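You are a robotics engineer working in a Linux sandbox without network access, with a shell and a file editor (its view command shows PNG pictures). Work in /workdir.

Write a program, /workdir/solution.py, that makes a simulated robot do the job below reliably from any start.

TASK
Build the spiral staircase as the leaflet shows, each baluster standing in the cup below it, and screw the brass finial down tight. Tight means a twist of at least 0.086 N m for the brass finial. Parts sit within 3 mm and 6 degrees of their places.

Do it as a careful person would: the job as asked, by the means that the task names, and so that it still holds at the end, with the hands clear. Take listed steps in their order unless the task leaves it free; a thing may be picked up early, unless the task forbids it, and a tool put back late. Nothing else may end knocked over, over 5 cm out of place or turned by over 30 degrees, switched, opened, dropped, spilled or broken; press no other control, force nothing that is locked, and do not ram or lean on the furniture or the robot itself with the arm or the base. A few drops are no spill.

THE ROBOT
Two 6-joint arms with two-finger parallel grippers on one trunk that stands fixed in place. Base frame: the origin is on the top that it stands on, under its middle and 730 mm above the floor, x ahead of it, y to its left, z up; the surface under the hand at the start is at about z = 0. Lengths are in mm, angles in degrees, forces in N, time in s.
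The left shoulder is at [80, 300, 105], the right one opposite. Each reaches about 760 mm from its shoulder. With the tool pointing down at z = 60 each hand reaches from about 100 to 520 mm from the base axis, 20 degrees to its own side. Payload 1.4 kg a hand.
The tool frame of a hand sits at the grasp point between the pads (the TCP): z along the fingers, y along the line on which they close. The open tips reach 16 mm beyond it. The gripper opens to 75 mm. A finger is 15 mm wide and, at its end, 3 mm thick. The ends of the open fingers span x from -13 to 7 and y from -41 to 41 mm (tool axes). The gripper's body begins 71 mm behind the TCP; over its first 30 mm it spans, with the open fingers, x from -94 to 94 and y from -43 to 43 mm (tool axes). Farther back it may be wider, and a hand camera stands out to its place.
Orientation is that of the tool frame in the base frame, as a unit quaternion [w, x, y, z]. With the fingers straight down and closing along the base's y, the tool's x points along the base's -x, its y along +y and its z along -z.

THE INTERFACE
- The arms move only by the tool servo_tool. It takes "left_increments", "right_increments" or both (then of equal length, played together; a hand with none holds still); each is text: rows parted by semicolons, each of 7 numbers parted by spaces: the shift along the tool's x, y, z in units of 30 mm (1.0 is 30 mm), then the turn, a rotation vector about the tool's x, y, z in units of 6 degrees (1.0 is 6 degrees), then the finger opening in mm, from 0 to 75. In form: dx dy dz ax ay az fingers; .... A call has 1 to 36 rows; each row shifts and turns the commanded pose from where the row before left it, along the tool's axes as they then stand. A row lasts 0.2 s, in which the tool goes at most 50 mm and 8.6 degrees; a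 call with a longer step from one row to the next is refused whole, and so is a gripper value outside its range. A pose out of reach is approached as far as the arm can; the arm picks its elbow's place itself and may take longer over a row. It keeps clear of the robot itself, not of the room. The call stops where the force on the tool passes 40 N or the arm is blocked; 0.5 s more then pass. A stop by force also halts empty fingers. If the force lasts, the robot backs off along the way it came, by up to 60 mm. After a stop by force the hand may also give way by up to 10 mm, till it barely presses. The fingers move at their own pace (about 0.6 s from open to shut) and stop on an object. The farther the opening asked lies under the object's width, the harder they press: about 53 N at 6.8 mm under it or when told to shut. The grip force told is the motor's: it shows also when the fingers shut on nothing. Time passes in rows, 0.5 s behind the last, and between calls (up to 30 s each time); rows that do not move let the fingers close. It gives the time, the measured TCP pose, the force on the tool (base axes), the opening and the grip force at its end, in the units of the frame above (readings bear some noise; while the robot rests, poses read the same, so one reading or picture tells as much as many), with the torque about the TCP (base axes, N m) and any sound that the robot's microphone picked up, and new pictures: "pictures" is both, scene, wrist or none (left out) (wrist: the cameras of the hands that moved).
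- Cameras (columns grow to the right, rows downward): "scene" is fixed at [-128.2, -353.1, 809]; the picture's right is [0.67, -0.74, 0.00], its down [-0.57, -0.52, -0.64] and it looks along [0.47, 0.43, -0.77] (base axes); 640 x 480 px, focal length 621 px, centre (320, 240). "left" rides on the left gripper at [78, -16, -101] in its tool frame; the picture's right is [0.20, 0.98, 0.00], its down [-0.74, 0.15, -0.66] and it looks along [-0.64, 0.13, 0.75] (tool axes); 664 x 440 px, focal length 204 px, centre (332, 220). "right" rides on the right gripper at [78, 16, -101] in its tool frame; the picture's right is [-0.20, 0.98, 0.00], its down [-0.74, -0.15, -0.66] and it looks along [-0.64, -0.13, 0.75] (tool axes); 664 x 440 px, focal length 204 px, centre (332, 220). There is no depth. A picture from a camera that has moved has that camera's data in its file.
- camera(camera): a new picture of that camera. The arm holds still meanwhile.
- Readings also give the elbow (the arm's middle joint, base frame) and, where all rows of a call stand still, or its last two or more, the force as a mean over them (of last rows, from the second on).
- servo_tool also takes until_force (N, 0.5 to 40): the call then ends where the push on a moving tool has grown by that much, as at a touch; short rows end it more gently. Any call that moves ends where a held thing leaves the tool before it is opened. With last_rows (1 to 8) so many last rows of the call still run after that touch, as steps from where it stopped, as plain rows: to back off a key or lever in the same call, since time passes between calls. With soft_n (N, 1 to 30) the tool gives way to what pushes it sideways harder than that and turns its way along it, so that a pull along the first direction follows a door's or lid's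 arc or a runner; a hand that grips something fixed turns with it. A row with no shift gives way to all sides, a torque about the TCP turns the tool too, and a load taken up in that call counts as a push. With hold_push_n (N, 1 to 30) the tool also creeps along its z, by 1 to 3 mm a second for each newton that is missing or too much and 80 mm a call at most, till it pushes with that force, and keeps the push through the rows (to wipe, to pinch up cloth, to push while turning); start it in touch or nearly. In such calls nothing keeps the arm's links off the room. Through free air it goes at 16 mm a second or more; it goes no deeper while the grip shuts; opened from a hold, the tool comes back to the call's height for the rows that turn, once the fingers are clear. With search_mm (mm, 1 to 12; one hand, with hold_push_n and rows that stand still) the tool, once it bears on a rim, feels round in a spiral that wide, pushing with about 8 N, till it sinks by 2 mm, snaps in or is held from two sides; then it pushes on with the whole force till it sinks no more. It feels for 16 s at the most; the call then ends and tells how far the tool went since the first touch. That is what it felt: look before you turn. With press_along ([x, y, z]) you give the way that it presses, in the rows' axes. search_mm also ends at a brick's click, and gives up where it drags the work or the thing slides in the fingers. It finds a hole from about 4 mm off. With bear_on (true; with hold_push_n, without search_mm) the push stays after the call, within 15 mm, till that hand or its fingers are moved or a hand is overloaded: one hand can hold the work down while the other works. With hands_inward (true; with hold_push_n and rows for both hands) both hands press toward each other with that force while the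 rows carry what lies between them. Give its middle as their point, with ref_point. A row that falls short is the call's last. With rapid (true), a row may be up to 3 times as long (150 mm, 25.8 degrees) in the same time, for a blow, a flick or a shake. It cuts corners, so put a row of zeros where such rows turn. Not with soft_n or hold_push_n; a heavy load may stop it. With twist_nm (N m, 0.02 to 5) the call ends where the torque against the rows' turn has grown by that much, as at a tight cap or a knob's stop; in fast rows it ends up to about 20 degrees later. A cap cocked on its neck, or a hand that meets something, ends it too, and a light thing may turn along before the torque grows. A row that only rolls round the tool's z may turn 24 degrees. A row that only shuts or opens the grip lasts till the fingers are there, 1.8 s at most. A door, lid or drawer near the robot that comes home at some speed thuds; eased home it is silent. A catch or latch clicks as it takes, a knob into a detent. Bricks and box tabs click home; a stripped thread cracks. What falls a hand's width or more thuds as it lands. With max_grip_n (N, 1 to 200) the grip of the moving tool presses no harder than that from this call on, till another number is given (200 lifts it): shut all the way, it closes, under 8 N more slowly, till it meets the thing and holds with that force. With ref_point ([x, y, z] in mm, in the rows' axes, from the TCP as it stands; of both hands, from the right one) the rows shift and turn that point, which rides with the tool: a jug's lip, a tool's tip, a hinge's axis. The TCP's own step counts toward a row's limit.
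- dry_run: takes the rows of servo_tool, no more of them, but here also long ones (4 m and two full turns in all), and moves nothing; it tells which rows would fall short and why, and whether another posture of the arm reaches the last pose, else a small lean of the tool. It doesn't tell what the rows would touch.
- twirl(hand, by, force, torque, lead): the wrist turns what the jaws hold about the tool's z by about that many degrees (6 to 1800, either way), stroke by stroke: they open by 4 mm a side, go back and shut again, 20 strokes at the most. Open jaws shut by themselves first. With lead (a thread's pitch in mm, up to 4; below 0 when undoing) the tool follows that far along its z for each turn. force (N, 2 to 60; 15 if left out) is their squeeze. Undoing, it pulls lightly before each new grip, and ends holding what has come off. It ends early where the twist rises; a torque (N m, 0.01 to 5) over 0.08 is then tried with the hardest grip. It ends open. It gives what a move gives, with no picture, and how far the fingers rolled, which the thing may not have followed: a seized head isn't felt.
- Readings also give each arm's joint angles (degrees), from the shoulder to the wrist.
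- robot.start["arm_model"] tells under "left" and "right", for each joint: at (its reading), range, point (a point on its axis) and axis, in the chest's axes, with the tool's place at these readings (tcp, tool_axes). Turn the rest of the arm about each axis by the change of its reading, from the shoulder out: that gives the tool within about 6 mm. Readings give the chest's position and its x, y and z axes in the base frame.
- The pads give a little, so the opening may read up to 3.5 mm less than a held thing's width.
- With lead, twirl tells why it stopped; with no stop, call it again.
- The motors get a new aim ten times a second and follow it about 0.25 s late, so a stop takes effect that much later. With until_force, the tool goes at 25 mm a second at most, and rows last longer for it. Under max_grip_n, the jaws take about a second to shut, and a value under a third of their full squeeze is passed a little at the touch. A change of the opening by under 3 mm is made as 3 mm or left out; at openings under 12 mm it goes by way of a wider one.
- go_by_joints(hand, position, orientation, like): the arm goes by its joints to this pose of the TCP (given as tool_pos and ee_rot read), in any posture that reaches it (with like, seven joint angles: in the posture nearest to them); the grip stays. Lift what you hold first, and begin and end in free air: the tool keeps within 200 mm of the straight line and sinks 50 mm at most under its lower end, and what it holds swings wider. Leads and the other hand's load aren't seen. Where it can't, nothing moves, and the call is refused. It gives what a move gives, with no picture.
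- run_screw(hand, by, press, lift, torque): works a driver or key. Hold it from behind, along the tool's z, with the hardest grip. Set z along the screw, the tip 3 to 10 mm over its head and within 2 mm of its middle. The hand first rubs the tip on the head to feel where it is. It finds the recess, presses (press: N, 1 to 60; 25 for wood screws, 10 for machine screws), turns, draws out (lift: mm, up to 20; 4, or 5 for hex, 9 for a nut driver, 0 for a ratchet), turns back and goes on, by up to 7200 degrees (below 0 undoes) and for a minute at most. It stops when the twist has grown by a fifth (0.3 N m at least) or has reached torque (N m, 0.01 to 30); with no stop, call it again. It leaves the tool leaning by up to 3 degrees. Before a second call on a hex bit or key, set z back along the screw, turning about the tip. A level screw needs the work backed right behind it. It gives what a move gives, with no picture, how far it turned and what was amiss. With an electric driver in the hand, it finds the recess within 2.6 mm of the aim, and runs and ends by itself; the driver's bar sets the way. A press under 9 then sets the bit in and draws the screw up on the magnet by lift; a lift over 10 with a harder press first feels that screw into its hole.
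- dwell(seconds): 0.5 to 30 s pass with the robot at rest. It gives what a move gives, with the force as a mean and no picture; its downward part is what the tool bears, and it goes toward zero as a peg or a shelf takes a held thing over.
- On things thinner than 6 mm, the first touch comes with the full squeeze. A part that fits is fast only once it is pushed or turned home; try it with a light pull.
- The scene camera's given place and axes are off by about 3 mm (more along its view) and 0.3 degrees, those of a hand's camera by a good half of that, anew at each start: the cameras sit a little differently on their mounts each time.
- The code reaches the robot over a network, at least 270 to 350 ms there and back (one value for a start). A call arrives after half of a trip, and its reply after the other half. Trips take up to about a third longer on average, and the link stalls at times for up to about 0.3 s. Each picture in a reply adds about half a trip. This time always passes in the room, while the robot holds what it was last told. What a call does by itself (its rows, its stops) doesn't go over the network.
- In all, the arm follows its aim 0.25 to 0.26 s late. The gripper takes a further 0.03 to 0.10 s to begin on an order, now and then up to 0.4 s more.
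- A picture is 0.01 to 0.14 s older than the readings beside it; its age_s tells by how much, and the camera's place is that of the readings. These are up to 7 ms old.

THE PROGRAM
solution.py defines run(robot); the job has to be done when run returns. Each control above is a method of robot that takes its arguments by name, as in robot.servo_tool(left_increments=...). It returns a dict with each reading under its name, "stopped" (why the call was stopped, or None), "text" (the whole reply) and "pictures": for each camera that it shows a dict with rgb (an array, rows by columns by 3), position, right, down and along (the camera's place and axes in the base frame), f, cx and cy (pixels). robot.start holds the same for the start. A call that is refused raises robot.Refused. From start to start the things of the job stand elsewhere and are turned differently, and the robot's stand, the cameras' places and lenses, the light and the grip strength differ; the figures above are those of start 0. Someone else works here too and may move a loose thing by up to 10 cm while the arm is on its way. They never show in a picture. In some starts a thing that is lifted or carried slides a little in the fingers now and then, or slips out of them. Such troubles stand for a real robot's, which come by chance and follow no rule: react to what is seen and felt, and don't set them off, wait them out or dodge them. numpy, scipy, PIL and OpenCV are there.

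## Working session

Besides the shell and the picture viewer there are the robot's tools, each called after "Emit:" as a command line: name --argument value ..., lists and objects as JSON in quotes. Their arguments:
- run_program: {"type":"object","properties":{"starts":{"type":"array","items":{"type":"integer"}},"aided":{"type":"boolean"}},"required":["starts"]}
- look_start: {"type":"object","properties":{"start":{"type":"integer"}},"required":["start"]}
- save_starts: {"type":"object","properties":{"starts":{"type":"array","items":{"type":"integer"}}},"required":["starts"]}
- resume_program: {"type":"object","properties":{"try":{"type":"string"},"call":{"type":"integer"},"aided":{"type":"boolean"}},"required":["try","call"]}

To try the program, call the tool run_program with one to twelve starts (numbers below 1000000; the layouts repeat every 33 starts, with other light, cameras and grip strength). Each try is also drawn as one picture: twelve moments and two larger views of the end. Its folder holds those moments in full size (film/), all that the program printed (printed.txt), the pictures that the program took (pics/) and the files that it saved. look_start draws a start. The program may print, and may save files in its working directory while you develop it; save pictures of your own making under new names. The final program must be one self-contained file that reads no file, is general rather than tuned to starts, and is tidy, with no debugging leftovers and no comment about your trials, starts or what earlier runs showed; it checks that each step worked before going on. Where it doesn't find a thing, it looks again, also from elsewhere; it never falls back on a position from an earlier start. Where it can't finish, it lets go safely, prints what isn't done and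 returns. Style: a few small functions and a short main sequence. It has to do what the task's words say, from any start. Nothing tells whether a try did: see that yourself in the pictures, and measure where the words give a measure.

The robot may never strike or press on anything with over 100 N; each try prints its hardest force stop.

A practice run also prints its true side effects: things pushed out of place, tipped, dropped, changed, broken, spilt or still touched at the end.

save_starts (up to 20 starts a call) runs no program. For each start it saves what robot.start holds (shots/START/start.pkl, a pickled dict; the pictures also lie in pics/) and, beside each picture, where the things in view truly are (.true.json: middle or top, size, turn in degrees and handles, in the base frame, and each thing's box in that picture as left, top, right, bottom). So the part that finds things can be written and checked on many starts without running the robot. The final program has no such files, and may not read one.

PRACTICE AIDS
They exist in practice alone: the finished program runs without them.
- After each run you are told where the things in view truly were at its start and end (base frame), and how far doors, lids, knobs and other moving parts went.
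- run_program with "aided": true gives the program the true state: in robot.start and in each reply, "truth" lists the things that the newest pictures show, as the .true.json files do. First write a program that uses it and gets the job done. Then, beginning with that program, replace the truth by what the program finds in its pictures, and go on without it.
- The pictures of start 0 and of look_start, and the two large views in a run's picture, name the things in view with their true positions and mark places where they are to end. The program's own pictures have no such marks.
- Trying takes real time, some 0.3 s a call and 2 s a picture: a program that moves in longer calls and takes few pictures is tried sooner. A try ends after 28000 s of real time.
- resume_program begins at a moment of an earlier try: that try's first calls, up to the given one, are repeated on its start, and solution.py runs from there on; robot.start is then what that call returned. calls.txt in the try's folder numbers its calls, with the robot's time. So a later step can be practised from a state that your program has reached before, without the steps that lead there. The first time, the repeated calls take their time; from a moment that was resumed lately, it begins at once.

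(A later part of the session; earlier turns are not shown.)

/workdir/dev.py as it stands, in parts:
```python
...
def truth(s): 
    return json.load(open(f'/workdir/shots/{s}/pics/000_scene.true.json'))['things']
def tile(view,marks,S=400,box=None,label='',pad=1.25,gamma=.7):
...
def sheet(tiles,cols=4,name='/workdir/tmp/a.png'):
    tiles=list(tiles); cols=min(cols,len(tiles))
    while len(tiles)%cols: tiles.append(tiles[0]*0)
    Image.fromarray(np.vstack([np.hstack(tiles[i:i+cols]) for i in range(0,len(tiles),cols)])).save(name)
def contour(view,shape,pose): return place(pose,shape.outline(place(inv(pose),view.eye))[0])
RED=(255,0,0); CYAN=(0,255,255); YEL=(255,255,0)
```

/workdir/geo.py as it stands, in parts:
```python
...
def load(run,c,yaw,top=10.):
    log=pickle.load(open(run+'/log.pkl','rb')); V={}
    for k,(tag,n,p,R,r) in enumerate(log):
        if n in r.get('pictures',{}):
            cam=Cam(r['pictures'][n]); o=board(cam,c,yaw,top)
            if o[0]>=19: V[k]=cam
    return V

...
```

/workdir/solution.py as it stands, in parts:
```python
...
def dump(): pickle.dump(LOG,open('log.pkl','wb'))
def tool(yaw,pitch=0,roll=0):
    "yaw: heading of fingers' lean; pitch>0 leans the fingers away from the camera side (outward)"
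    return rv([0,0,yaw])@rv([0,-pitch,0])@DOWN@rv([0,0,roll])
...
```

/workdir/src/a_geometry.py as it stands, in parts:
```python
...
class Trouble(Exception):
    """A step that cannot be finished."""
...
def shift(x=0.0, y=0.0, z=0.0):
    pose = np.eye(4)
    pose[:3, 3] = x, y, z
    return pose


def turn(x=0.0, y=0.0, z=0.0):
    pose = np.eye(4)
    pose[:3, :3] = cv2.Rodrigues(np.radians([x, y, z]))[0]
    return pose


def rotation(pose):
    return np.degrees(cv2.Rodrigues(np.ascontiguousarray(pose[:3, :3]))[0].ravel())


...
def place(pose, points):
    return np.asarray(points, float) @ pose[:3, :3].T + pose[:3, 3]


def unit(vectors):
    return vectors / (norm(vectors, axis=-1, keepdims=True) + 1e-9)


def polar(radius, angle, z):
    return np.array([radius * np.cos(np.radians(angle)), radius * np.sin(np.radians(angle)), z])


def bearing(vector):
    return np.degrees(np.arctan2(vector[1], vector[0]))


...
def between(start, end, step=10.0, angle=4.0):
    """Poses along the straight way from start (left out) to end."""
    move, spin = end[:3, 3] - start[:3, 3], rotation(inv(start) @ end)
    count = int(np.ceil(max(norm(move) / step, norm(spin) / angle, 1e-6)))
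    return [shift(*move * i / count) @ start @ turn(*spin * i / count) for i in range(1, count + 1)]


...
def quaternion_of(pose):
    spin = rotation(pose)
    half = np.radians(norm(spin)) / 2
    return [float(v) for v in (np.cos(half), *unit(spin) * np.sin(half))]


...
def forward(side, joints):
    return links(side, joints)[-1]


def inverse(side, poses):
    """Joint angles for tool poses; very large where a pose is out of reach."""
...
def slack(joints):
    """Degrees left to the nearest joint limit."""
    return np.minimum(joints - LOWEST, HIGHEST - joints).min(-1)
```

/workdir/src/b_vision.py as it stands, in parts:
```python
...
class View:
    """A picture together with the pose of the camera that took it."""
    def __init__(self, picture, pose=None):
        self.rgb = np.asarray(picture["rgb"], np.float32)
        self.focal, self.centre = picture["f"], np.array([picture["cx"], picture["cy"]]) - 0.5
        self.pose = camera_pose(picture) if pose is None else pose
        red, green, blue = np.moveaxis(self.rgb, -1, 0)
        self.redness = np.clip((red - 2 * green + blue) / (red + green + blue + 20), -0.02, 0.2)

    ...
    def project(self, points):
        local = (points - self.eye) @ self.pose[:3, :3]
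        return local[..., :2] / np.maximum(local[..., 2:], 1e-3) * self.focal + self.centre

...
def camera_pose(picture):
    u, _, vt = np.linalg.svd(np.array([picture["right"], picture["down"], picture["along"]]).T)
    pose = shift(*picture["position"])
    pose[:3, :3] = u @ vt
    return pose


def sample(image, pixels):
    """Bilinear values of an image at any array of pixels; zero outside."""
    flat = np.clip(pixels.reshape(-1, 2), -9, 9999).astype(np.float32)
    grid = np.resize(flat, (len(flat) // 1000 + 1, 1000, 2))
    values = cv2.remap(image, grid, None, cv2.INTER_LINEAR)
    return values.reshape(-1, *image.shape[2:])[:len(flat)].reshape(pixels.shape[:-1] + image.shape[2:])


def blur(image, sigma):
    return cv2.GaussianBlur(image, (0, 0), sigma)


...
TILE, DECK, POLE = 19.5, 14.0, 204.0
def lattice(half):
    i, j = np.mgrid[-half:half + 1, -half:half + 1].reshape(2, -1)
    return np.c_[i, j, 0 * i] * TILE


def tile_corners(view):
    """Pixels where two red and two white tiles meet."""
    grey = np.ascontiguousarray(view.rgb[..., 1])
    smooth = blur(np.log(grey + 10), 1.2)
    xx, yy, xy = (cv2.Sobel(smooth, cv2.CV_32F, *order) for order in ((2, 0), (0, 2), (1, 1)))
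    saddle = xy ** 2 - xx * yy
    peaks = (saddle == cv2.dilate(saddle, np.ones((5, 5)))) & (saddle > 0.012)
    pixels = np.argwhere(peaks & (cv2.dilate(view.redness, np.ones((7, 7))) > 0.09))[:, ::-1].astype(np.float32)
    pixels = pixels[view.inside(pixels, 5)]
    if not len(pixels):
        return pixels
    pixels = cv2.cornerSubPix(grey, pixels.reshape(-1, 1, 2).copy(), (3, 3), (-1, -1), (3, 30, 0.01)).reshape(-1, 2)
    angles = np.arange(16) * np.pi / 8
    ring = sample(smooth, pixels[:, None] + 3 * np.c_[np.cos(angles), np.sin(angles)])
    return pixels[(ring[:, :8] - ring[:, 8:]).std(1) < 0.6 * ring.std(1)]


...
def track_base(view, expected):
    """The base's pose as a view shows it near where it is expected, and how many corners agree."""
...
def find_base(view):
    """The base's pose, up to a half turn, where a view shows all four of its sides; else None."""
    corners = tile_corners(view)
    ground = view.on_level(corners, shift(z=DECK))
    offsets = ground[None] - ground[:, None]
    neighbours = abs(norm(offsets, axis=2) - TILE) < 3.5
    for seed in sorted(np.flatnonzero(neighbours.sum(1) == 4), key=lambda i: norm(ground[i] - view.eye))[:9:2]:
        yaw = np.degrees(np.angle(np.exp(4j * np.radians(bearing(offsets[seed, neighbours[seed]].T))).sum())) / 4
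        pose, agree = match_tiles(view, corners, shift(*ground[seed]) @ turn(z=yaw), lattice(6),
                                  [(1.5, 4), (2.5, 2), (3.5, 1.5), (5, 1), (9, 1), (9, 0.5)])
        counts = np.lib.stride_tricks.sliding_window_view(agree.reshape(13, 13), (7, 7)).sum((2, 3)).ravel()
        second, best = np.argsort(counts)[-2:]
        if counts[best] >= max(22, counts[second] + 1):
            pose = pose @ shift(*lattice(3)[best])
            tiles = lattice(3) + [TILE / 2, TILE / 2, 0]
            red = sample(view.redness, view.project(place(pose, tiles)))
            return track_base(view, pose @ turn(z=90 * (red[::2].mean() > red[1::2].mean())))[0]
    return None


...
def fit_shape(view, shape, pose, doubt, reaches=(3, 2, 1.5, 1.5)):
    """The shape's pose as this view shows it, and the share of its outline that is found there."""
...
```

View /workdir/tmp/a.png

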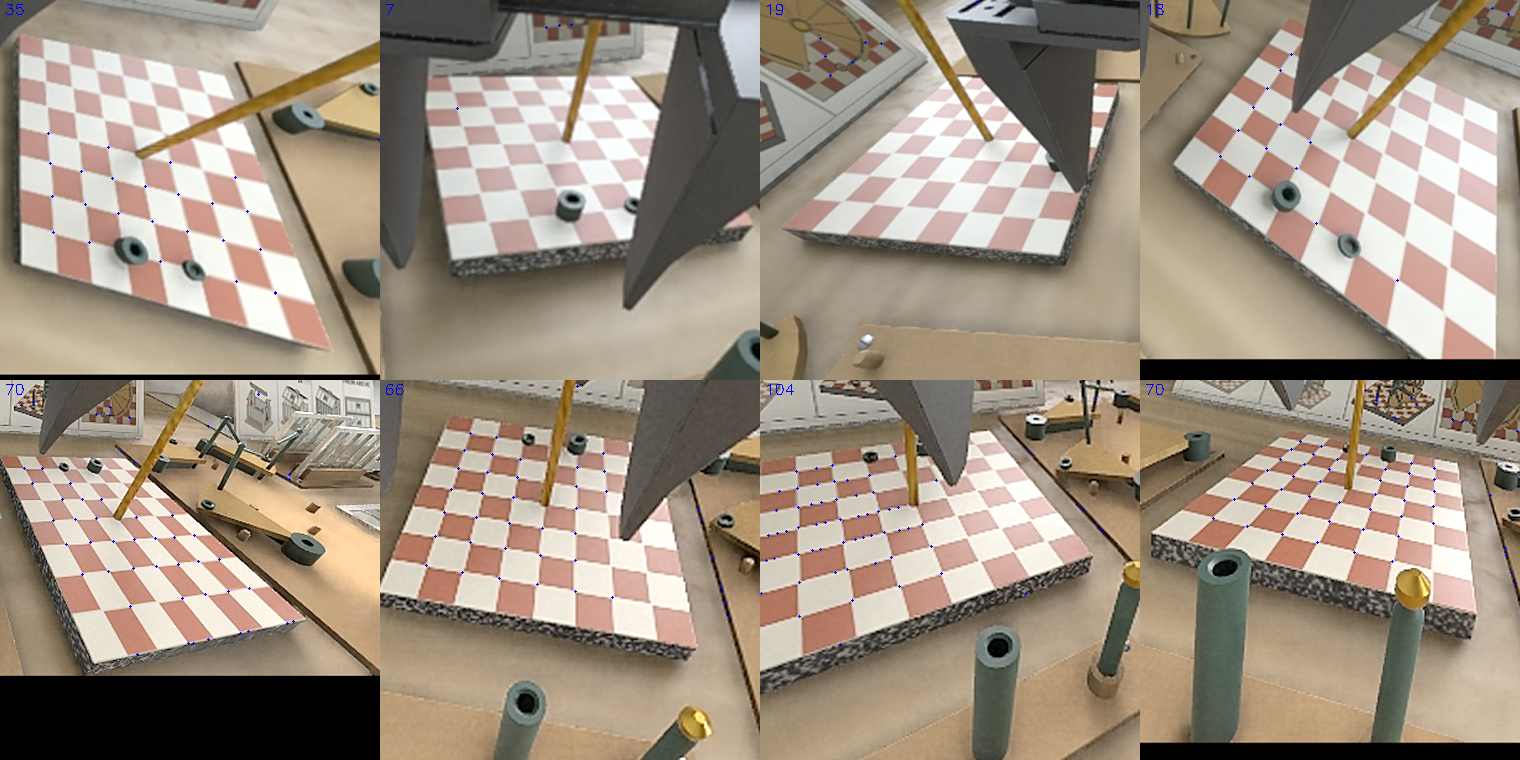

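```bash
cd /workdir; python3 - <<'E'
s=open('src/b_vision.py').read()
s=s.replace('''    peaks = (saddle == cv2.dilate(saddle, np.ones((5, 5)))) & (saddle > 0.012)
    pixels = np.argwhere(peaks & (cv2.dilate(view.redness, np.ones((7, 7))) > 0.09))[:, ::-1].astype(np.float32)
''','''    peaks = (saddle == cv2.dilate(saddle, np.ones((5, 5)))) & (saddle > 0.006)
    colourful = cv2.morphologyEx(blur(view.redness, 1), cv2.MORPH_GRADIENT, np.ones((9, 9))) > 0.022
    pixels = np.argwhere(peaks & colourful)[:, ::-1].astype(np.float32)
''')
s=s.replace('''    return pixels[(ring[:, :8] - ring[:, 8:]).std(1) < 0.6 * ring.std(1)]''','''    smooth_ring = (ring[:, :8] - ring[:, 8:]).std(1) < 0.6 * ring.std(1)
    return pixels[smooth_ring & (sample(saddle, pixels) > 0.6 * ring.var(1))]''').replace('smooth_ring','symmetric')
s=s.replace('''            tiles = lattice(3) + [TILE / 2, TILE / 2, 0]
            red = sample(view.redness, view.project(place(pose, tiles)))
            return track_base(view, pose @ turn(z=90 * (red[::2].mean() > red[1::2].mean())))[0]
''','''            even, odd = (sample(view.rgb[..., 1], view.project(place(pose, lattice(3)[::2] + [5, side, 0])))
                         for side in (5, -5))
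            return track_base(view, pose @ turn(z=90 * (np.median(even - odd) < 0)))[0]
''')
s=s.replace("np.clip((red - 2 * green + blue) / (red + green + blue + 20), -0.02, 0.2)","(red - 2 * green + blue) / (red + green + blue + 20)")
open('src/b_vision.py','w').write(s)
E
python3 tmp/cal.py 2>&1 | grep -v '^ \[\|^\[\['; cat > tmp/t.py <<'E'
exec(open('dev.py').read())
for s in range(33):
    st=pickle.load(open(f'shots/{s}/start.pkl','rb')); t=[t for t in truth(s) if 'base' in t['name']][0]; out=[]
    for n in ('left','scene'):
        B=find_base(View(st['pictures'][n]))
        out.append(None if B is None else ((B[:2,3]-t['centre'][:2]).round(0).tolist(),round(float((bearing(B[:3,0])-t['yaw']+90)%180-90))))
    print(s,out,end=' | ')
E
python3 tmp/t.py
```

```text
runs/004_start7 [43, 31, 32, 0, 23, 35, 0, 0, 0, 0] 0.033568620681762695
const sd [1.63 0.29 0.86 1.15 1.84 1.38] bias [-0.57  1.6   0.31  0.93 -1.25  2.83] mount [ 0.65  3.29 -3.52 -0.89  0.02 -0.04] 
    g [0. 0. 0. 0. 0. 0.] lash [0. 0. 0. 0. 0. 0.]
grav sd [1.59 0.19 0.76 1.14 1.82 1.35] bias [-0.46  3.23  0.66  0.25 -1.28  3.07] mount [ 1.23  5.28 -5.9  -0.95  0.01 -0.06] 
    g [ 0.   -0.28  0.02 -0.15  0.    0.  ] lash [0. 0. 0. 0. 0. 0.]
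grav+lash sd [1.65 0.12 0.8  1.13 1.81 0.83] bias [-0.29  3.44  0.52  0.74 -1.08  2.85] mount [ 0.77  5.13 -2.62 -1.02  0.02 -0.04] 
    g [-0.   -0.4   0.07 -0.15  0.   -0.  ] lash [-0.02  0.19 -0.03  0.04 -0.26  0.85]
runs/005_start11 [36, 31, 37, 36, 0, 34, 31, 38, 35, 0, 0] 0.034476280212402344
const sd [0.2  0.12 0.17 0.16 0.25 0.17] bias [-0.49 -0.09  0.8  -0.06  0.11  0.71] mount [-3.35  1.87 -1.86  0.14 -0.04  0.03] 
    g [0. 0. 0. 0. 0. 0.] lash [0. 0. 0. 0. 0. 0.]
grav sd [0.2  0.08 0.14 0.15 0.26 0.18] bias [-0.47 -0.35 -0.43  0.1   0.13  0.81] mount [-3.35  1.65 -1.33  0.12 -0.04  0.03] 
    g [-0.    0.04  0.23 -0.03 -0.17  0.  ] lash [0. 0. 0. 0. 0. 0.]
grav+lash sd [0.11 0.07 0.14 0.1  0.18 0.07] bias [-0.47 -0.36 -0.13  0.17  0.18  0.9 ] mount [-2.93  1.74 -1.64  0.06 -0.05  0.01] 
    g [0.   0.05 0.17 0.05 0.01 0.  ] lash [-0.22 -0.05 -0.01 -0.17 -0.23 -0.19]
runs/006_start1 [39, 38, 41, 37, 0, 0, 37, 39, 0, 0, 0, 0, 44, 0, 0, 0, 40, 40, 0, 38] 0.13094234466552734
const sd [0.12 0.23 0.19 0.29 0.16 0.23] bias [ 0.91 -0.13  0.83  4.65  1.3  -2.07] mount [ 1.05 -1.59  2.28 -0.1   0.04  0.01] 
    g [0. 0. 0. 0. 0. 0.] lash [0. 0. 0. 0. 0. 0.]
grav sd [0.13 0.21 0.15 0.29 0.16 0.23] bias [ 0.91 -0.34 -1.51  4.72  1.27 -2.15] mount [ 1.03 -1.26  2.46 -0.08  0.05  0.02] 
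    g [-0.    0.04  0.5  -0.23  0.01  0.  ] lash [0. 0. 0. 0. 0. 0.]
grav+lash sd [0.1  0.14 0.15 0.17 0.17 0.17] bias [ 0.94 -0.48 -2.2   4.36  1.38 -2.31] mount [ 0.6  -0.55  1.88 -0.06 -0.13 -0.12] 
    g [-0.    0.07  0.68 -0.05 -0.06 -0.  ] lash [-0.12 -0.1   0.03 -0.21 -0.03 -0.22]
0 [([16.0, -1.0], 3), ([-0.0, 2.0], 0)] | 1 [None, ([0.0, 4.0], 0)] | 2 [([-14.0, -6.0], -4), ([-1.0, -5.0], 0)] | 3 [None, ([5.0, 6.0], 1)] | 4 [None, None] | 5 [([-1.0, -1.0], -2), ([5.0, -3.0], -1)] | 6 [None, None] | 7 [([-3.0, 5.0], -1), ([0.0, -1.0], 0)] | 8 [([5.0, 3.0], 1), None] | 9 [None, ([9.0, -6.0], 0)] | 10 [([8.0, -1.0], 0), ([1.0, -2.0], 0)] | 11 [([-2.0, 3.0], -1), ([2.0, 3.0], 0)] | 12 [([2.0, -3.0], 1), ([5.0, -3.0], 0)] | 13 [([7.0, 8.0], 0), ([7.0, 2.0], 0)] | 14 [None, ([4.0, 0.0], 0)] | 15 [([-10.0, 0.0], -4), ([1.0, 4.0], 0)] | 16 [([-5.0, 4.0], -1), ([1.0, -2.0], 0)] | 17 [None, ([-3.0, -1.0], 0)] | 18 [([-3.0, 8.0], -2), ([2.0, 4.0], 0)] | 19 [([-4.0, 10.0], -4), ([2.0, 8.0], 0)] | 20 [([4.0, 0.0], 3), ([4.0, -6.0], 0)] | 21 [([-11.0, 4.0], -2), ([-8.0, 2.0], 0)] | 22 [None, ([-4.0, 4.0], 0)] | 23 [([-18.0, -3.0], -4), ([-3.0, 6.0], 0)] | 24 [None, ([-2.0, -1.0], 0)] | 25 [([-5.0, -2.0], 1), None] | 26 [None, ([7.0, 1.0], 0)] | 27 [([5.0, 6.0], -1), ([-2.0, 4.0], 0)] | 28 [([-7.0, 6.0], -4), ([-1.0, -1.0], 0)] | 29 [([13.0, 3.0], 3), ([-1.0, -4.0], 0)] | 30 [None, None] | 31 [None, ([-1.0, 3.0], 1)] | 32 [([6.0, 0.0], -4), ([7.0, -4.0], 0)] | 
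```

```bash
cd /workdir
cat > src/c_arm.py <<'E'
# ---------------------------------------------------------------- arms

FRICTION = np.array([0.45, 0.75, 1.0, 1.1, 0.7, 0.7])  # degrees by which each joint trails its command
SHAKE = FRICTION * [1, 1, -1, 1, 1, 1]


class Arm:
    """One arm. Poses are true ones: the joint readings are corrected by `bias`."""

    def __init__(self, robot, name):
        self.robot, self.name, self.side = robot, name, 1 if name == "left" else -1
        self.reply, self.bias, self.opening = robot.start, np.zeros(6), 75.0
        self.aim = self.reading()
        self.given_mount = inv(self.pose()) @ camera_pose(robot.start["pictures"][name])
        self.mount = self.given_mount

    def reading(self):
        return np.delete(self.reply[self.name + "_joint angles"], 2)

    def width(self):
        return self.reply[self.name + "_opening"]

    def pose(self):
        return forward(self.side, self.reading() + self.bias)

    def goal(self):
        return forward(self.side, self.aim + self.bias)

    def solve(self, poses):
        return inverse(self.side, poses) - self.bias

    def anchor(self):
        """Ties the robot's commanded pose to the aim kept here."""
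        pose = forward(self.side, self.aim)
        self.reply = self.robot.go_by_joints(hand=self.name, position=pose[:3, 3].tolist(),
                                             orientation=quaternion_of(pose))

    def follow(self, path, **options):
        """Moves through joint positions, one to a row; False if the robot stopped on the way."""
        for first in range(0, len(path), 36):
            part = np.clip(path[first:first + 36], LOWEST + 0.5, HIGHEST - 0.5)
            poses = forward(self.side, [self.aim, *part])
            rows = [[*step[:3, 3] / 30, *rotation(step) / 6, self.opening] for step in inv(poses[:-1]) @ poses[1:]]
            text = ";".join(" ".join(f"{value:.6f}" for value in row) for row in rows)
            self.reply = self.robot.servo_tool(**{self.name + "_increments": text}, **options)
            self.aim = part[-1]
            if self.reply["stopped"] or any("reach" in key for key in self.reply):
                self.aim = self.reading()
                return False
        return True

    def swing(self, joints, step=35.0):
        """The rows of a straight way in joint space."""
        for count in range(1, 200):
            path = np.linspace(self.aim, joints, count + 1)
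            poses = forward(self.side, path)
            if all(norm(move[:3, 3]) <= step and norm(rotation(move)) <= 7 for move in inv(poses[:-1]) @ poses[1:]):
                break
        return list(path[1:])

    def line(self, pose, step=10.0, angle=4.0):
        """The rows of a straight way in space."""
        path = self.solve(between(self.goal(), pose, step, angle))
        if slack(path).min() < 0:
            raise Trouble(f"the {self.name} arm cannot reach a pose")
        return list(path)

    def settle(self, path=(), strength=1.5):
        """Follows the path, then frees the joints from their friction with a fading shake."""
        end = path[-1] if len(path) else self.aim
        sizes = np.repeat(np.linspace(strength, 0.6, 6) * (-1) ** np.arange(6), 2)
        return self.follow([*path, *(end + size * SHAKE for size in sizes), end])

    def tremble(self, path, strength=1.2):
        """Follows the path with a light shake, which keeps the joints from sticking."""
        return self.settle([q + strength * (-1) ** (i // 2) * SHAKE for i, q in enumerate(path)] + [path[-1]], strength)

    def grip(self, opening, force=200):
        self.opening = opening
        self.follow([self.aim], max_grip_n=force)
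        return self.width()

    def look(self):
        picture = self.robot.camera(camera=self.name)["pictures"][self.name]
        return View(picture, self.pose() @ self.mount)


def calibrate(arms, sightings, base):
    """Finds joint biases, camera mounts and the base's pose from (arm, joints, base in camera) sightings."""
    def adopt(x):
        for i, arm in enumerate(arms):
            bias, mount = x[3 + 12 * i:9 + 12 * i], x[9 + 12 * i:15 + 12 * i]
            arm.bias, arm.mount = bias.copy(), arm.given_mount @ shift(*mount[:3]) @ turn(*mount[3:])
        return shift(x[0], x[1], DECK) @ turn(z=x[2])

    def misses(x):
        pose = adopt(x)
        errors = [arm.solve(pose @ inv(arm.mount @ seen)) - joints for arm, joints, seen in sightings]
        return np.r_[np.ravel(errors) / 0.2, x[3:] / np.tile(np.repeat([2.5, 2.5, 1.5, 0.2], 3), len(arms))]

    start = np.r_[base[:2, 3], bearing(base[:3, 0]), np.zeros(12 * len(arms))]
    result = least_squares(misses, start, loss="soft_l1")
    return adopt(result.x), abs(result.fun[:6 * len(sightings)]).reshape(-1, 6).max(1) * 0.2


E
cat > src/z_dev.py <<'E'
import pickle,time,traceback
np.set_printoptions(precision=2,suppress=True,linewidth=170)
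LOG=[]
class Rec:
    "records every call"
    def __init__(s,r): s.r=r; s.start=r.start; s.Refused=r.Refused; s.n=0; s.last=r.start
    def __getattr__(s,k):
        def f(**kw):
            out=getattr(s.r,k)(**kw); s.n+=1; s.last=out
            if 'truth' in out and out['truth']: s.truth=out['truth']
            if out.get('stopped') or any('reach' in x for x in out): print('  !!',s.n,k,out.get('stopped'),[x for x in out if 'reach' in x])
            return out
        return f
def keep(tag,view,**more):
    LOG.append(dict(tag=tag,pic=dict(rgb=view.rgb.astype('uint8'),f=view.focal,cx=view.centre[0]+.5,cy=view.centre[1]+.5),pose=view.pose.copy(),**more))
def things(tr,name): return [t for t in (tr['things'] if isinstance(tr,dict) else tr) if name in t['name']]
def run(robot):
    t0=time.time()
    try: test(Rec(robot))
    except Exception: traceback.print_exc()
    print('real s',round(time.time()-t0)); pickle.dump(LOG,open('log.pkl','wb'))
E
cat > mk.sh <<'E'
#!/bin/sh
cd /workdir; cat src/[a-z]_*.py "$@" > solution.py
E
chmod +x mk.sh; cat >> dev.py <<'E'
def logs(run):
    L=pickle.load(open(glob.glob('/workdir/runs/%s*'%run)[0]+'/log.pkl','rb'))
    for e in L:
        if 'pic' in e: e['view']=View(e['pic'],e['pose'])
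    return L
E
cat > expbase.py <<'E'
def setup(robot,right=True):
    L,R=Arm(robot,'left'),Arm(robot,'right')
    t=things(robot.start['truth'],'base')[0]; base=shift(*t['centre'][:2],DECK)@turn(z=t['yaw']); S=[]
    for arm in (L,R)[:1+right]:
        arm.anchor(); p=arm.pose()[:3,3]; root=np.array([60,300*arm.side,0]); out=bearing(p-root)
        arm.follow(arm.line(tool([*p[:2],140],0,5))); arm.follow(arm.line(tool([*p[:2],270],out,38),25))
        out=bearing(base[:3,3]-root); d=norm((base[:3,3]-root)[:2])
        for back,side,z,head,lean in ((150,0,230,0,25),(130,-50,190,-10,20),(130,50,190,10,20),(130,0,260,0,36)):
            arm.settle(arm.swing(arm.solve(tool(root+polar(d-back,out,z)+polar(side,out+90,0),out+head,lean))))
            v=arm.look(); B=find_base(v); keep('cal',v)
            if B is not None:
                if B[:3,0]@base[:3,0]<0: B=B@turn(z=180)
                S.append((arm,arm.reading(),inv(v.pose)@B))
    est,err=calibrate([L,R],S,base); print('base',est[:2,3],bearing(est[:3,0]),'true',base[:2,3],'err',err,'\nbias',L.bias,R.bias)
    return L,R,est
def gap(v,shape,pose,base,point,tag):
    "hub point minus pole tip as seen by one view"
    B,n=track_base(v,base); B=B if n>=12 else base
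    P,s1=fit_shape(v,SPINDLE,B,[3,3,2,.3,.3,.01],(6,3,2,1.5))
    T,s2=fit_shape(v,shape,pose,[3,3,3,1,1,1],(6,3,2,1.5,1.5)); keep(tag,v,P=P,T=T,T0=pose,B=B)
    d=place(T,point)-place(P,[0,0,POLE]); u=unit(place(P,[0,0,POLE])-v.eye)
    print('  ',tag,'n',n,'share %.2f %.2f'%(s1,s2),'d',d,'ray',u)
    return d,np.eye(3)-np.outer(u,u)*.995
E
cat > exp7.py <<'E'
def test(robot):
    L,R,base=setup(robot)
    part=shift(355.6,-2.7,5)@turn(z=-90)
    G=tool(polar(REACH,-3.5,62),77.5,35)   # tool in the tread frame
    L.opening=30
    L.settle(L.swing(L.solve(tool([250,40,240],-30,35)))); L.settle(L.swing(L.solve(shift(z=70)@part@G)))
    for h,reach in ((30,(8,5,3,2,1.5)),(0,(4,2,1.5,1.5))):
        v=L.look(); part,sh=fit_shape(v,TREAD,part,[4,4,3,1,1,3],reach); keep('pick',v,T=part); print('part',part[:3,3],rotation(part),sh)
        L.settle(L.line(shift(z=h)@part@G))
    print('err',(L.pose()-L.goal())[:3,3],'width',L.grip(0,40))
    L.tremble(L.line(shift(z=25)@L.goal(),2.5)); L.follow(L.line(shift(z=70)@L.goal()))
    v=L.look(); T,sh=fit_shape(v,TREAD,L.pose()@inv(G),[3,3,3,3,3,3],(6,4,3,2,1.5,1.5)); keep('held',v,T=T); held=inv(L.pose())@T
    print('in hand',(G@held)[:3,3],rotation(G@held),sh,L.width())
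    R.settle(R.swing(R.solve(tool([350,-70,235],15,45))))
    top=lambda h,a=-106: shift(*base[:2,3],DECK+POLE+h)@turn(z=a)
    L.follow(L.swing(L.solve(shift(-30,-70,20)@top(10)@inv(held)))); L.settle(L.line(top(8)@inv(held)))
    for h in (4,3,3):
        E=[gap(a.look(),TREAD,L.pose()@held,base,[0,0,0],'top'+a.name[0]) for a in (L,R)]
        d=np.linalg.solve(sum(W for _,W in E),sum(W@d for d,W in E)); print('d',d,'lag',(L.pose()-L.goal())[:3,3])
        if norm(d[:2])<.6 and d[2]<5: break
        L.settle([L.solve(shift(*([0,0,h]-d))@L.pose())])
    L.tremble(L.line(shift(z=-14)@L.goal(),1.)); print('lag',(L.pose()-L.goal())[:3,3],L.reply['left_contact_force'])
    E=[gap(a.look(),TREAD,L.pose()@held,base,[0,0,0],'on'+a.name[0]) for a in (L,R)]
    R.follow(R.swing(R.solve(tool([300,-90,200],25,35))))
    for i in range(3):
        L.tremble(L.line(shift(z=-50)@L.goal(),4.)); print('lag',(L.pose()-L.goal())[:3,3],L.reply['left_contact_force'],L.width())
        for a in (L,R):
            v=a.look(); B,n=track_base(v,base); T,sh=fit_shape(v,TREAD,L.pose()@held,[3,3,3,2,2,2],(5,3,2,1.5)); keep('down'+a.name[0],v,T=T,B=B)
            print('  ',a.name,n,'base',(inv(base)@B)[:3,3],rotation(inv(base)@B),'tread',(inv(B)@T)[:3,3],rotation(inv(B)@T),round(sh,2))
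    print(robot.truth)
E
./mk.sh expbase.py exp7.py; cat > tmp/dry.py <<'E'
# offline reach check: perfect arm, start pictures returned for every look
import sys,pickle,json; sys.path.insert(0,'.')
G={}; exec(compile(open('solution.py').read(),'solution.py','exec'),G); np=G['np']
class R:
    Refused=Exception
    def __init__(s):
        s.start=pickle.load(open('shots/%s/start.pkl'%sys.argv[1],'rb')); s.start['truth']=json.load(open('shots/%s/pics/000_scene.true.json'%sys.argv[1])); s.start['stopped']=None
    def __getattr__(s,k): return lambda **kw: s.start
A=G['Arm']; r0=A.reading
A.reading=lambda s:s.aim if hasattr(s,'aim') else r0(s)
f0=A.follow
def follow(s,path,**k):
    m=G['slack'](np.array(path)).min()
    if m<1: print('SLACK',m,np.array(path)[-1])
    P=G['forward'](s.side,[s.aim,*path])
    for d in np.linalg.inv(P[:-1])@P[1:]: assert np.linalg.norm(d[:3,3])<50 and np.linalg.norm(G['rotation'](d))<8.6,'row too long'
    return f0(s,path,**k)
A.follow=follow
G['find_base']=lambda v:None; G['track_base']=lambda v,B:(B,0); G['fit_shape']=lambda v,s,p,*a,**k:(p,1.); G['calibrate']=lambda a,s,b:(b,0)
G['print']=lambda *a,**k:None
G['test'](G['Rec'](R())); print('ok')
E
python3 tmp/dry.py 0
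```

```text
SLACK -911.0 [999. 999. 999. 999. 999. 999.]Traceback (most recent call last):
  File "/workdir/tmp/dry.py", line 21, in <module>
    G['test'](G['Rec'](R())); print('ok')
    ~~~~~~~~~^^^^^^^^^^^^^^^
  File "solution.py", line 534, in test
    L.follow(L.swing(L.solve(shift(-30,-70,20)@top(10)@inv(held)))); L.settle(L.line(top(8)@inv(held)))
    ~~~~~~~~^^^^^^^^^^^^^^^^^^^^^^^^^^^^^^^^^^^^^^^^^^^^^^^^^^^^^^^
  File "/workdir/tmp/dry.py", line 16, in follow
    for d in np.linalg.inv(P[:-1])@P[1:]: assert np.linalg.norm(d[:3,3])<50 and np.linalg.norm(G['rotation'](d))<8.6,'row too long'
                                                 ^^^^^^^^^^^^^^^^^^^^^^^^^^^^^^^^^^^^^^^^^^^^^^^^^^^^^^^^^^^^^^^^^^^
AssertionError: row too long
```

```bash
cd /workdir; sed -i 's/77.5,35)/77.5,40)/; s/shift(-30,-70,20)@top/shift(-50,-30,15)@top/' exp7.py; ./mk.sh expbase.py exp7.py; python3 tmp/dry.py 0
```

```text
ok
```

Emit:
run_program --starts '[0]' --aided true

```text
start 0: the program ran to its end; ended at 60 s after 30 calls; force stops 0; side effects: none; picture: runs/011_start0/film.png
truly, at the start (base frame, mm): tiled stair base middle [373.0, 125.0, 109.0], turned -83.0 degrees; stair tread middle [270.0, -32.0, 42.0], turned -90.0 degrees; stair tread middle [245.0, -138.0, 38.0], turned -1.0 degrees; stair tread middle [362.0, -32.0, 42.0], turned -90.0 degrees; stair tread middle [110.0, -76.0, 35.0], turned 100.0 degrees; stair tread middle [454.0, -32.0, 42.0], turned -90.0 degrees; stair tread middle [606.0, -128.0, 35.0], turned 47.0 degrees; stair tread middle [419.0, 306.0, 36.0], turned -98.0 degrees; stair landing middle [109.0, 94.0, 33.0], turned 107.0 degrees; pole sleeve middle [242.0, 120.0, 33.0], turned -90.0 degrees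; newel post middle [242.0, 70.0, 39.0], turned -90.0 degrees; brass finial middle [240.0, 227.0, 12.0], turned -90.0 degrees; glazed side panel middle [433.0, -294.0, 45.0], turned -90.0 degrees; glazed side panel middle [471.0, -294.0, 45.0], turned -90.0 degrees; glazed roof panel middle [352.0, -282.0, 9.0], turned -90.0 degrees; glazed roof panel middle [260.0, -282.0, 9.0], turned -90.0 degrees
truly, at the end (base frame, mm): tiled stair base middle [373.0, 125.0, 109.0], turned -83.0 degrees; stair tread middle [270.0, -32.0, 42.0], turned -90.0 degrees; stair tread middle [245.0, -138.0, 38.0], turned -1.0 degrees; stair tread middle [362.0, -32.0, 42.0], turned -90.0 degrees; stair tread middle [110.0, -76.0, 35.0], turned 100.0 degrees; stair tread middle [454.0, -32.0, 42.0], turned -90.0 degrees; stair tread middle [606.0, -128.0, 35.0], turned 47.0 degrees; stair tread middle [419.0, 306.0, 36.0], turned -98.0 degrees; stair landing middle [109.0, 94.0, 33.0], turned 107.0 degrees; pole sleeve middle [242.0, 120.0, 33.0], turned -90.0 degrees; newel post middle [242.0, 70.0, 39.0], turned -90.0 degrees; brass finial middle [240.0, 227.0, 12.0], turned -90.0 degrees; glazed roof panel middle [260.0, -282.0, 9.0], turned -90.0 degrees; glazed roof panel middle [352.0, -282.0, 9.0], turned -90.0 degrees; glazed side panel middle [433.0, -294.0, 45.0], turned -90.0 degrees; glazed side panel middle [471.0, -294.0, 45.0], turned -90.0 degrees
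base [369.22 133.37] -81.9226535683916 true [373. 125.] err [0.24 0.3  0.15 0.28 0.15 0.33 0.28 0.5 ] 
bias [-1.27 -0.75  0.7   2.72  0.37 -2.93] [ 2.76  0.72 -0.01 -1.11  3.49  0.05]
  !! 23 servo_tool None ['left hand out of reach, approached as far as the arm can']
  !! 24 servo_tool None ['left hand out of reach, approached as far as the arm can']
part [357.05  -0.91   8.25] [ -0.65  -0.42 -89.13] 0.8773584905660378
  !! 26 servo_tool None ['left hand out of reach, approached as far as the arm can']
part [357.45  -1.49   9.23] [ -0.77  -0.49 -89.11] 0.8867924528301887
  !! 28 servo_tool None ['left hand out of reach, approached as far as the arm can']
err [0. 0. 0.] width 0.0
  !! 30 servo_tool None ['left hand out of reach, approached as far as the arm can']
Traceback (most recent call last):
  File "solution.py", line 493, in run
    try: test(Rec(robot))
         ~~~~^^^^^^^^^^^^
  File "solution.py", line 529, in test
    L.tremble(L.line(shift(z=25)@L.goal(),2.5)); L.follow(L.line(shift(z=70)@L.goal()))
                                                          ~~~~~~^^^^^^^^^^^^^^^^^^^^^^
  File "solution.py", line 434, in line
    raise Trouble(f"the {self.name} arm cannot reach a pose")
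<run_path>.Trouble: the left arm cannot reach a pose
real s 35
```

```bash
cd /workdir; cut -c1-330 runs/011_start0/calls.txt | sed -n 20,34p; cat > tmp/t.py <<'E'
exec(open('dev.py').read())
part=shift(355.6,-2.7,5)@turn(z=-90); G=tool(polar(REACH,-3.5,62),77.5,40)
for h in (0,30,70): print(inverse(1,shift(z=h)@part@G), (shift(z=h)@part@G)[:3,3])
L=logs('011'); sheet([tile(e['view'],[(contour(e['view'],TREAD,e['T']),RED)],S=500) for e in L if e['tag']=='pick']+[np.array(Image.open(sorted(glob.glob('runs/011_start0/film/*'))[-1]).convert('RGB').resize((500,500)))])
E
python3 tmp/t.py; ls runs/011_start0/film
```

```text
20 45.0 s camera
21 49.3 s servo_tool
22 49.7 s camera
23 52.3 s servo_tool
24 53.5 s servo_tool
25 53.9 s camera
26 55.1 s servo_tool
27 55.5 s camera
28 56.7 s servo_tool
29 58.5 s servo_tool
30 59.5 s servo_tool
[ 57.63  24.34  92.99  32.05 117.1   37.58] [351.88 -63.59  67.  ]
[ 57.63  23.14  87.77  38.46 117.1   37.58] [351.88 -63.59  97.  ]
[ 57.63  22.71  79.28  47.39 117.1   37.58] [351.88 -63.59 137.  ]
00_0s.png
01_5s.png
02_10s.png
03_19s.png
04_24s.png
05_30s.png
06_30s.png
07_35s.png
08_45s.png
09_50s.png
10_55s.png
11_60s.png
```

View /workdir/tmp/a.png

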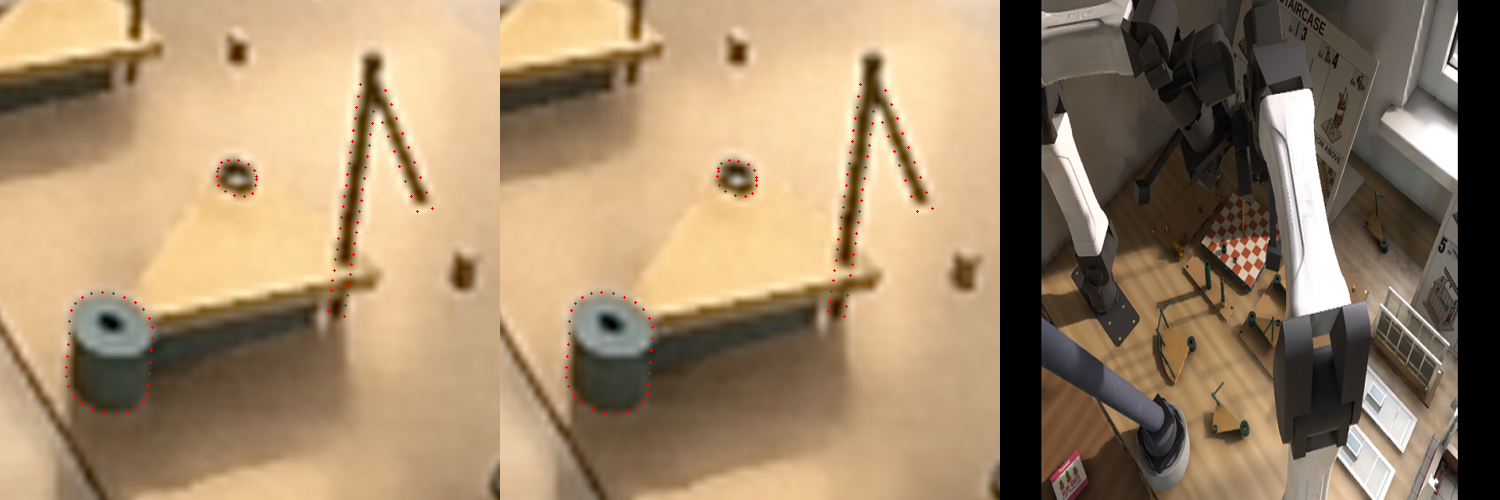

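```bash
cd /workdir; python3 - <<'E'
s=open('expbase.py').read()
s=s.replace("    est,err=calibrate","        arm.follow(arm.swing(arm.solve(tool([230,300*arm.side,250],0,35))))\n    est,err=calibrate")
open('expbase.py','w').write(s)
s=open('exp7.py').read()
s=s.replace("    R.settle(R.swing(R.solve(tool([350,-70,235],15,45))))\n","")
s=s.replace("    for h in (4,3,3):","    R.settle(R.swing(R.solve(tool([345,-110,235],15,45))))\n    for h in (4,3,3):")
s=s.replace("tool([300,-90,200],25,35)","tool([310,-140,220],25,35)")
open('exp7.py','w').write(s)
E
./mk.sh expbase.py exp7.py; python3 tmp/dry.py 0
```

```text
ok
```

Emit:
run_program --starts '[0]' --aided true

```text
start 0: the program ran to its end; ended at 145 s after 59 calls; force stops 0; side effects: stair tread is still touched; picture: runs/012_start0/film.png
truly, at the start (base frame, mm): tiled stair base middle [373.0, 125.0, 109.0], turned -83.0 degrees; stair tread middle [270.0, -32.0, 42.0], turned -90.0 degrees; stair tread middle [245.0, -138.0, 38.0], turned -1.0 degrees; stair tread middle [362.0, -32.0, 42.0], turned -90.0 degrees; stair tread middle [110.0, -76.0, 35.0], turned 100.0 degrees; stair tread middle [454.0, -32.0, 42.0], turned -90.0 degrees; stair tread middle [606.0, -128.0, 35.0], turned 47.0 degrees; stair tread middle [419.0, 306.0, 36.0], turned -98.0 degrees; stair landing middle [109.0, 94.0, 33.0], turned 107.0 degrees; pole sleeve middle [242.0, 120.0, 33.0], turned -90.0 degrees; newel post middle [242.0, 70.0, 39.0], turned -90.0 degrees; brass finial middle [240.0, 227.0, 12.0], turned -90.0 degrees; glazed side panel middle [433.0, -294.0, 45.0], turned -90.0 degrees; glazed side panel middle [471.0, -294.0, 45.0], turned -90.0 degrees; glazed roof panel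 middle [352.0, -282.0, 9.0], turned -90.0 degrees; glazed roof panel middle [260.0, -282.0, 9.0], turned -90.0 degrees
truly, at the end (base frame, mm): tiled stair base middle [366.0, 121.0, 110.0], turned -86.0 degrees; stair tread middle [270.0, -32.0, 42.0], turned -90.0 degrees; stair tread middle [245.0, -138.0, 38.0], turned -1.0 degrees; stair tread middle [385.0, 80.0, 158.0], turned -124.0 degrees; stair tread middle [110.0, -76.0, 35.0], turned 100.0 degrees; stair tread middle [454.0, -32.0, 42.0], turned -90.0 degrees; stair tread middle [606.0, -128.0, 35.0], turned 47.0 degrees; stair tread middle [419.0, 306.0, 36.0], turned -98.0 degrees; stair landing middle [109.0, 94.0, 33.0], turned 107.0 degrees; pole sleeve middle [242.0, 120.0, 33.0], turned -90.0 degrees; newel post middle [242.0, 70.0, 39.0], turned -90.0 degrees; brass finial middle [240.0, 227.0, 12.0], turned -90.0 degrees; glazed roof panel middle [352.0, -282.0, 9.0], turned -90.0 degrees; glazed side panel middle [433.0, -294.0, 45.0], turned -90.0 degrees; staircase leaflet middle [622.0, 177.0, 133.0], turned -94.0 degrees; glazed side panel middle [471.0, -294.0, 45.0], turned -90.0 degrees
-24.36  29.61] [5.6, -4.8, 3.2] 2.5
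   left 0 base [0. 0. 0.] [0. 0. 0.] tread [33.71 32.83 74.67] [ -4.07   0.13 -21.86] 0.3
   right 28 base [6.05 2.67 0.57] [ 1.25 -0.34 -3.75] tread [24.99 32.44 71.81] [  8.26  -5.84 -18.84] 0.19
[{'name': 'tiled stair base', 'centre': [366.0, 121.0, 110.0], 'size': [156.0, 156.0, 218.0], 'yaw': -86.0, 'tilt': 1, 'foot_top_z': [0.0, 220.0]}, {'name': 'stair tread', 'centre': [270.0, -32.0, 42.0], 'size': [77.0, 65.0, 73.0], 'yaw': -90.0, 'tilt': 0, 'foot_top_z': [5.0, 78.0]}, {'name': 'stair tread', 'centre': [245.0, -138.0, 38.0], 'size': [77.0, 65.0, 73.0], 'yaw': -1.0, 'tilt': 18, 'foot_top_z': [-8.0, 85.0]}, {'name': 'stair tread', 'centre': [385.0, 80.0, 158.0], 'size': [77.0, 65.0, 73.0], 'yaw': -124.0, 'tilt': 91, 'foot_top_z': [115.0, 201.0]}, {'name': 'stair tread', 'centre': [110.0, -76.0, 35.0], 'size': [77.0, 65.0, 73.0], 'yaw': 100.0, 'tilt': 17, 'foot_top_z': [-11.0, 80.0]}, {'name': 'stair tread', 'centre': [454.0, -32.0, 42.0], 'size': [77.0, 65.0, 73.0], 'yaw': -90.0, 'tilt': 0, 'foot_top_z': [5.0, 78.0]}, {'name': 'stair tread', 'centre': [606.0, -128.0, 35.0], 'size': [77.0, 65.0, 73.0], 'yaw': 47.0, 'tilt': 17, 'foot_top_z': [-11.0, 80.0]}, {'name': 'stair tread', 'centre': [419.0, 306.0, 36.0], 'size': [77.0, 65.0, 73.0], 'yaw': -98.0, 'tilt': 23, 'foot_top_z': [-11.0, 83.0]}, {'name': 'stair landing', 'centre': [109.0, 94.0, 33.0], 'size': [77.0, 94.0, 73.0], 'yaw': 107.0, 'tilt': 11, 'foot_top_z': [-12.0, 78.0]}, {'name': 'pole sleeve', 'centre': [242.0, 120.0, 33.0], 'size': [13.0, 13.0, 56.0], 'yaw': -90.0, 'tilt': 0, 'foot_top_z': [5.0, 61.0]}, {'name': 'newel post', 'centre': [242.0, 70.0, 39.0], 'size': [9.0, 9.0, 68.0], 'yaw': -90.0, 'tilt': 0, 'foot_top_z': [5.0, 73.0]}, {'name': 'brass finial', 'centre': [240.0, 227.0, 12.0], 'size': [18.0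, 18.0, 34.0], 'yaw': -90.0, 'tilt': 115, 'foot_top_z': [-4.0, 27.0]}, {'name': 'glazed roof panel', 'centre': [352.0, -282.0, 9.0], 'size': [164.0, 62.0, 17.0], 'yaw': -90.0, 'tilt': 0, 'foot_top_z': [0.0, 17.0]}, {'name': 'glazed roof panel', 'centre': [260.0, -282.0, 9.0], 'size': [164.0, 62.0, 17.0], 'yaw': -90.0, 'tilt': 0, 'foot_top_z': [0.0, 17.0]}, {'name': 'glazed side panel', 'centre': [433.0, -294.0, 45.0], 'size': [140.0, 4.0, 80.0], 'yaw': -90.0, 'tilt': 0, 'foot_top_z': [5.0, 85.0]}, {'name': 'staircase leaflet', 'centre': [622.0, 177.0, 133.0], 'size': [420.0, 193.0, 265.0], 'yaw': -94.0, 'tilt': 0, 'foot_top_z': [0.0, 265.0]}]
real s 121
```

```bash
cd /workdir; sed -i '/print(robot.truth)/d' exp7.py; head -n -2 runs/012_start0/printed.txt | cut -c1-200; cat > tmp/t.py <<'E'
exec(open('dev.py').read())
L=logs('012'); T=[]
for e in L:
    if 'T' in e:
        v=e['view']; m=[(contour(v,TREAD,e['T']),RED)]
        if 'P' in e: m.append((contour(v,SPINDLE,e['P']),CYAN))
        T.append(tile(v,m,S=300,label=e['tag'],pad=1.5))
sheet(T,5)
E
python3 tmp/t.py
```

```text
base [367.71 131.75] -82.07674415911981 true [373. 125.] err [0.06 0.18 0.14 0.27 0.19 0.13 0.14 0.13] 
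bias [-0.99 -0.81  0.77  2.72  0.38 -2.83] [ 2.67  0.18  0.49 -1.03  3.45  0.27]
part [355.09   1.02   5.5 ] [ -1.14  -0.18 -89.56] 0.4235294117647059
part [355.17   1.98   7.42] [ -0.51  -0.56 -90.37] 0.4942528735632184
err [-0.3   0.86 -0.6 ] width 2.7
in hand [ 1.88 -7.68  6.28] [-1.25 -0.34 -0.22] 0.3368421052631579 2.7
   topl n 0 share 0.29 0.56 d [ 6.6  -2.42  4.3 ] ray [ 0.83  0.1  -0.54]
   topr n 2 share 0.54 0.17 d [-13.54 -11.19  -0.65] ray [ 0.51  0.86 -0.11]
d [-3.51 -1.8   3.22] lag [ 0.55  0.21 -3.48]
   topl n 0 share 0.29 0.61 d [ 8.28 -0.41  4.05] ray [ 0.83  0.09 -0.55]
   topr n 7 share 0.44 0.19 d [ 3.31  2.97 -2.2 ] ray [ 0.51  0.86 -0.11]
d [4.72 0.42 1.43] lag [ 0.35  0.52 -0.74]
   topl n 0 share 0.33 0.48 d [-0.73  1.02  2.99] ray [ 0.84  0.09 -0.54]
   topr n 5 share 0.44 0.17 d [-1.9   2.19 -2.22] ray [ 0.51  0.86 -0.11]
d [-0.47  1.74 -0.15] lag [ 0.82 -0.   -2.29]
lag [-0.15  0.63 10.05] [0.0, -1.5, 4.5]
   onl n 0 share 0.31 0.61 d [ 8.52 -0.97  2.86] ray [ 0.84  0.1  -0.53]
   onr n 6 share 0.50 0.17 d [ 0.96  3.47 -2.66] ray [ 0.5   0.86 -0.11]
lag [ 20.97 -12.18  40.97] [1.4, -2.3, 9.4] 2.9
   left 0 base [0. 0. 0.] [0. 0. 0.] tread [ 18.43  39.45 180.72] [  9.27   2.55 -25.42] 0.3
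   right 0 base [0. 0. 0.] [0. 0. 0.] tread [ 15.73  26.08 188.59] [  7.87  -4.74 -20.1 ] 0.15
lag [ 22.49 -21.04  26.24] [5.4, -3.6, 2.4] 2.5
   left 0 base [0. 0. 0.] [0. 0. 0.] tread [ 24.71  21.65 125.23] [  8.67  -1.96 -25.11] 0.23
   right 0 base [0. 0. 0.] [0. 0. 0.] tread [ 24.09  28.31 127.33] [  7.73  -0.5  -22.67] 0.11
lag [ 24.61 -24.36  29.61] [5.6, -4.8, 3.2] 2.5
   left 0 base [0. 0. 0.] [0. 0. 0.] tread [33.71 32.83 74.67] [ -4.07   0.13 -21.86] 0.3
   right 28 base [6.05 2.67 0.57] [ 1.25 -0.34 -3.75] tread [24.99 32.44 71.81] [  8.26  -5.84 -18.84] 0.19
```

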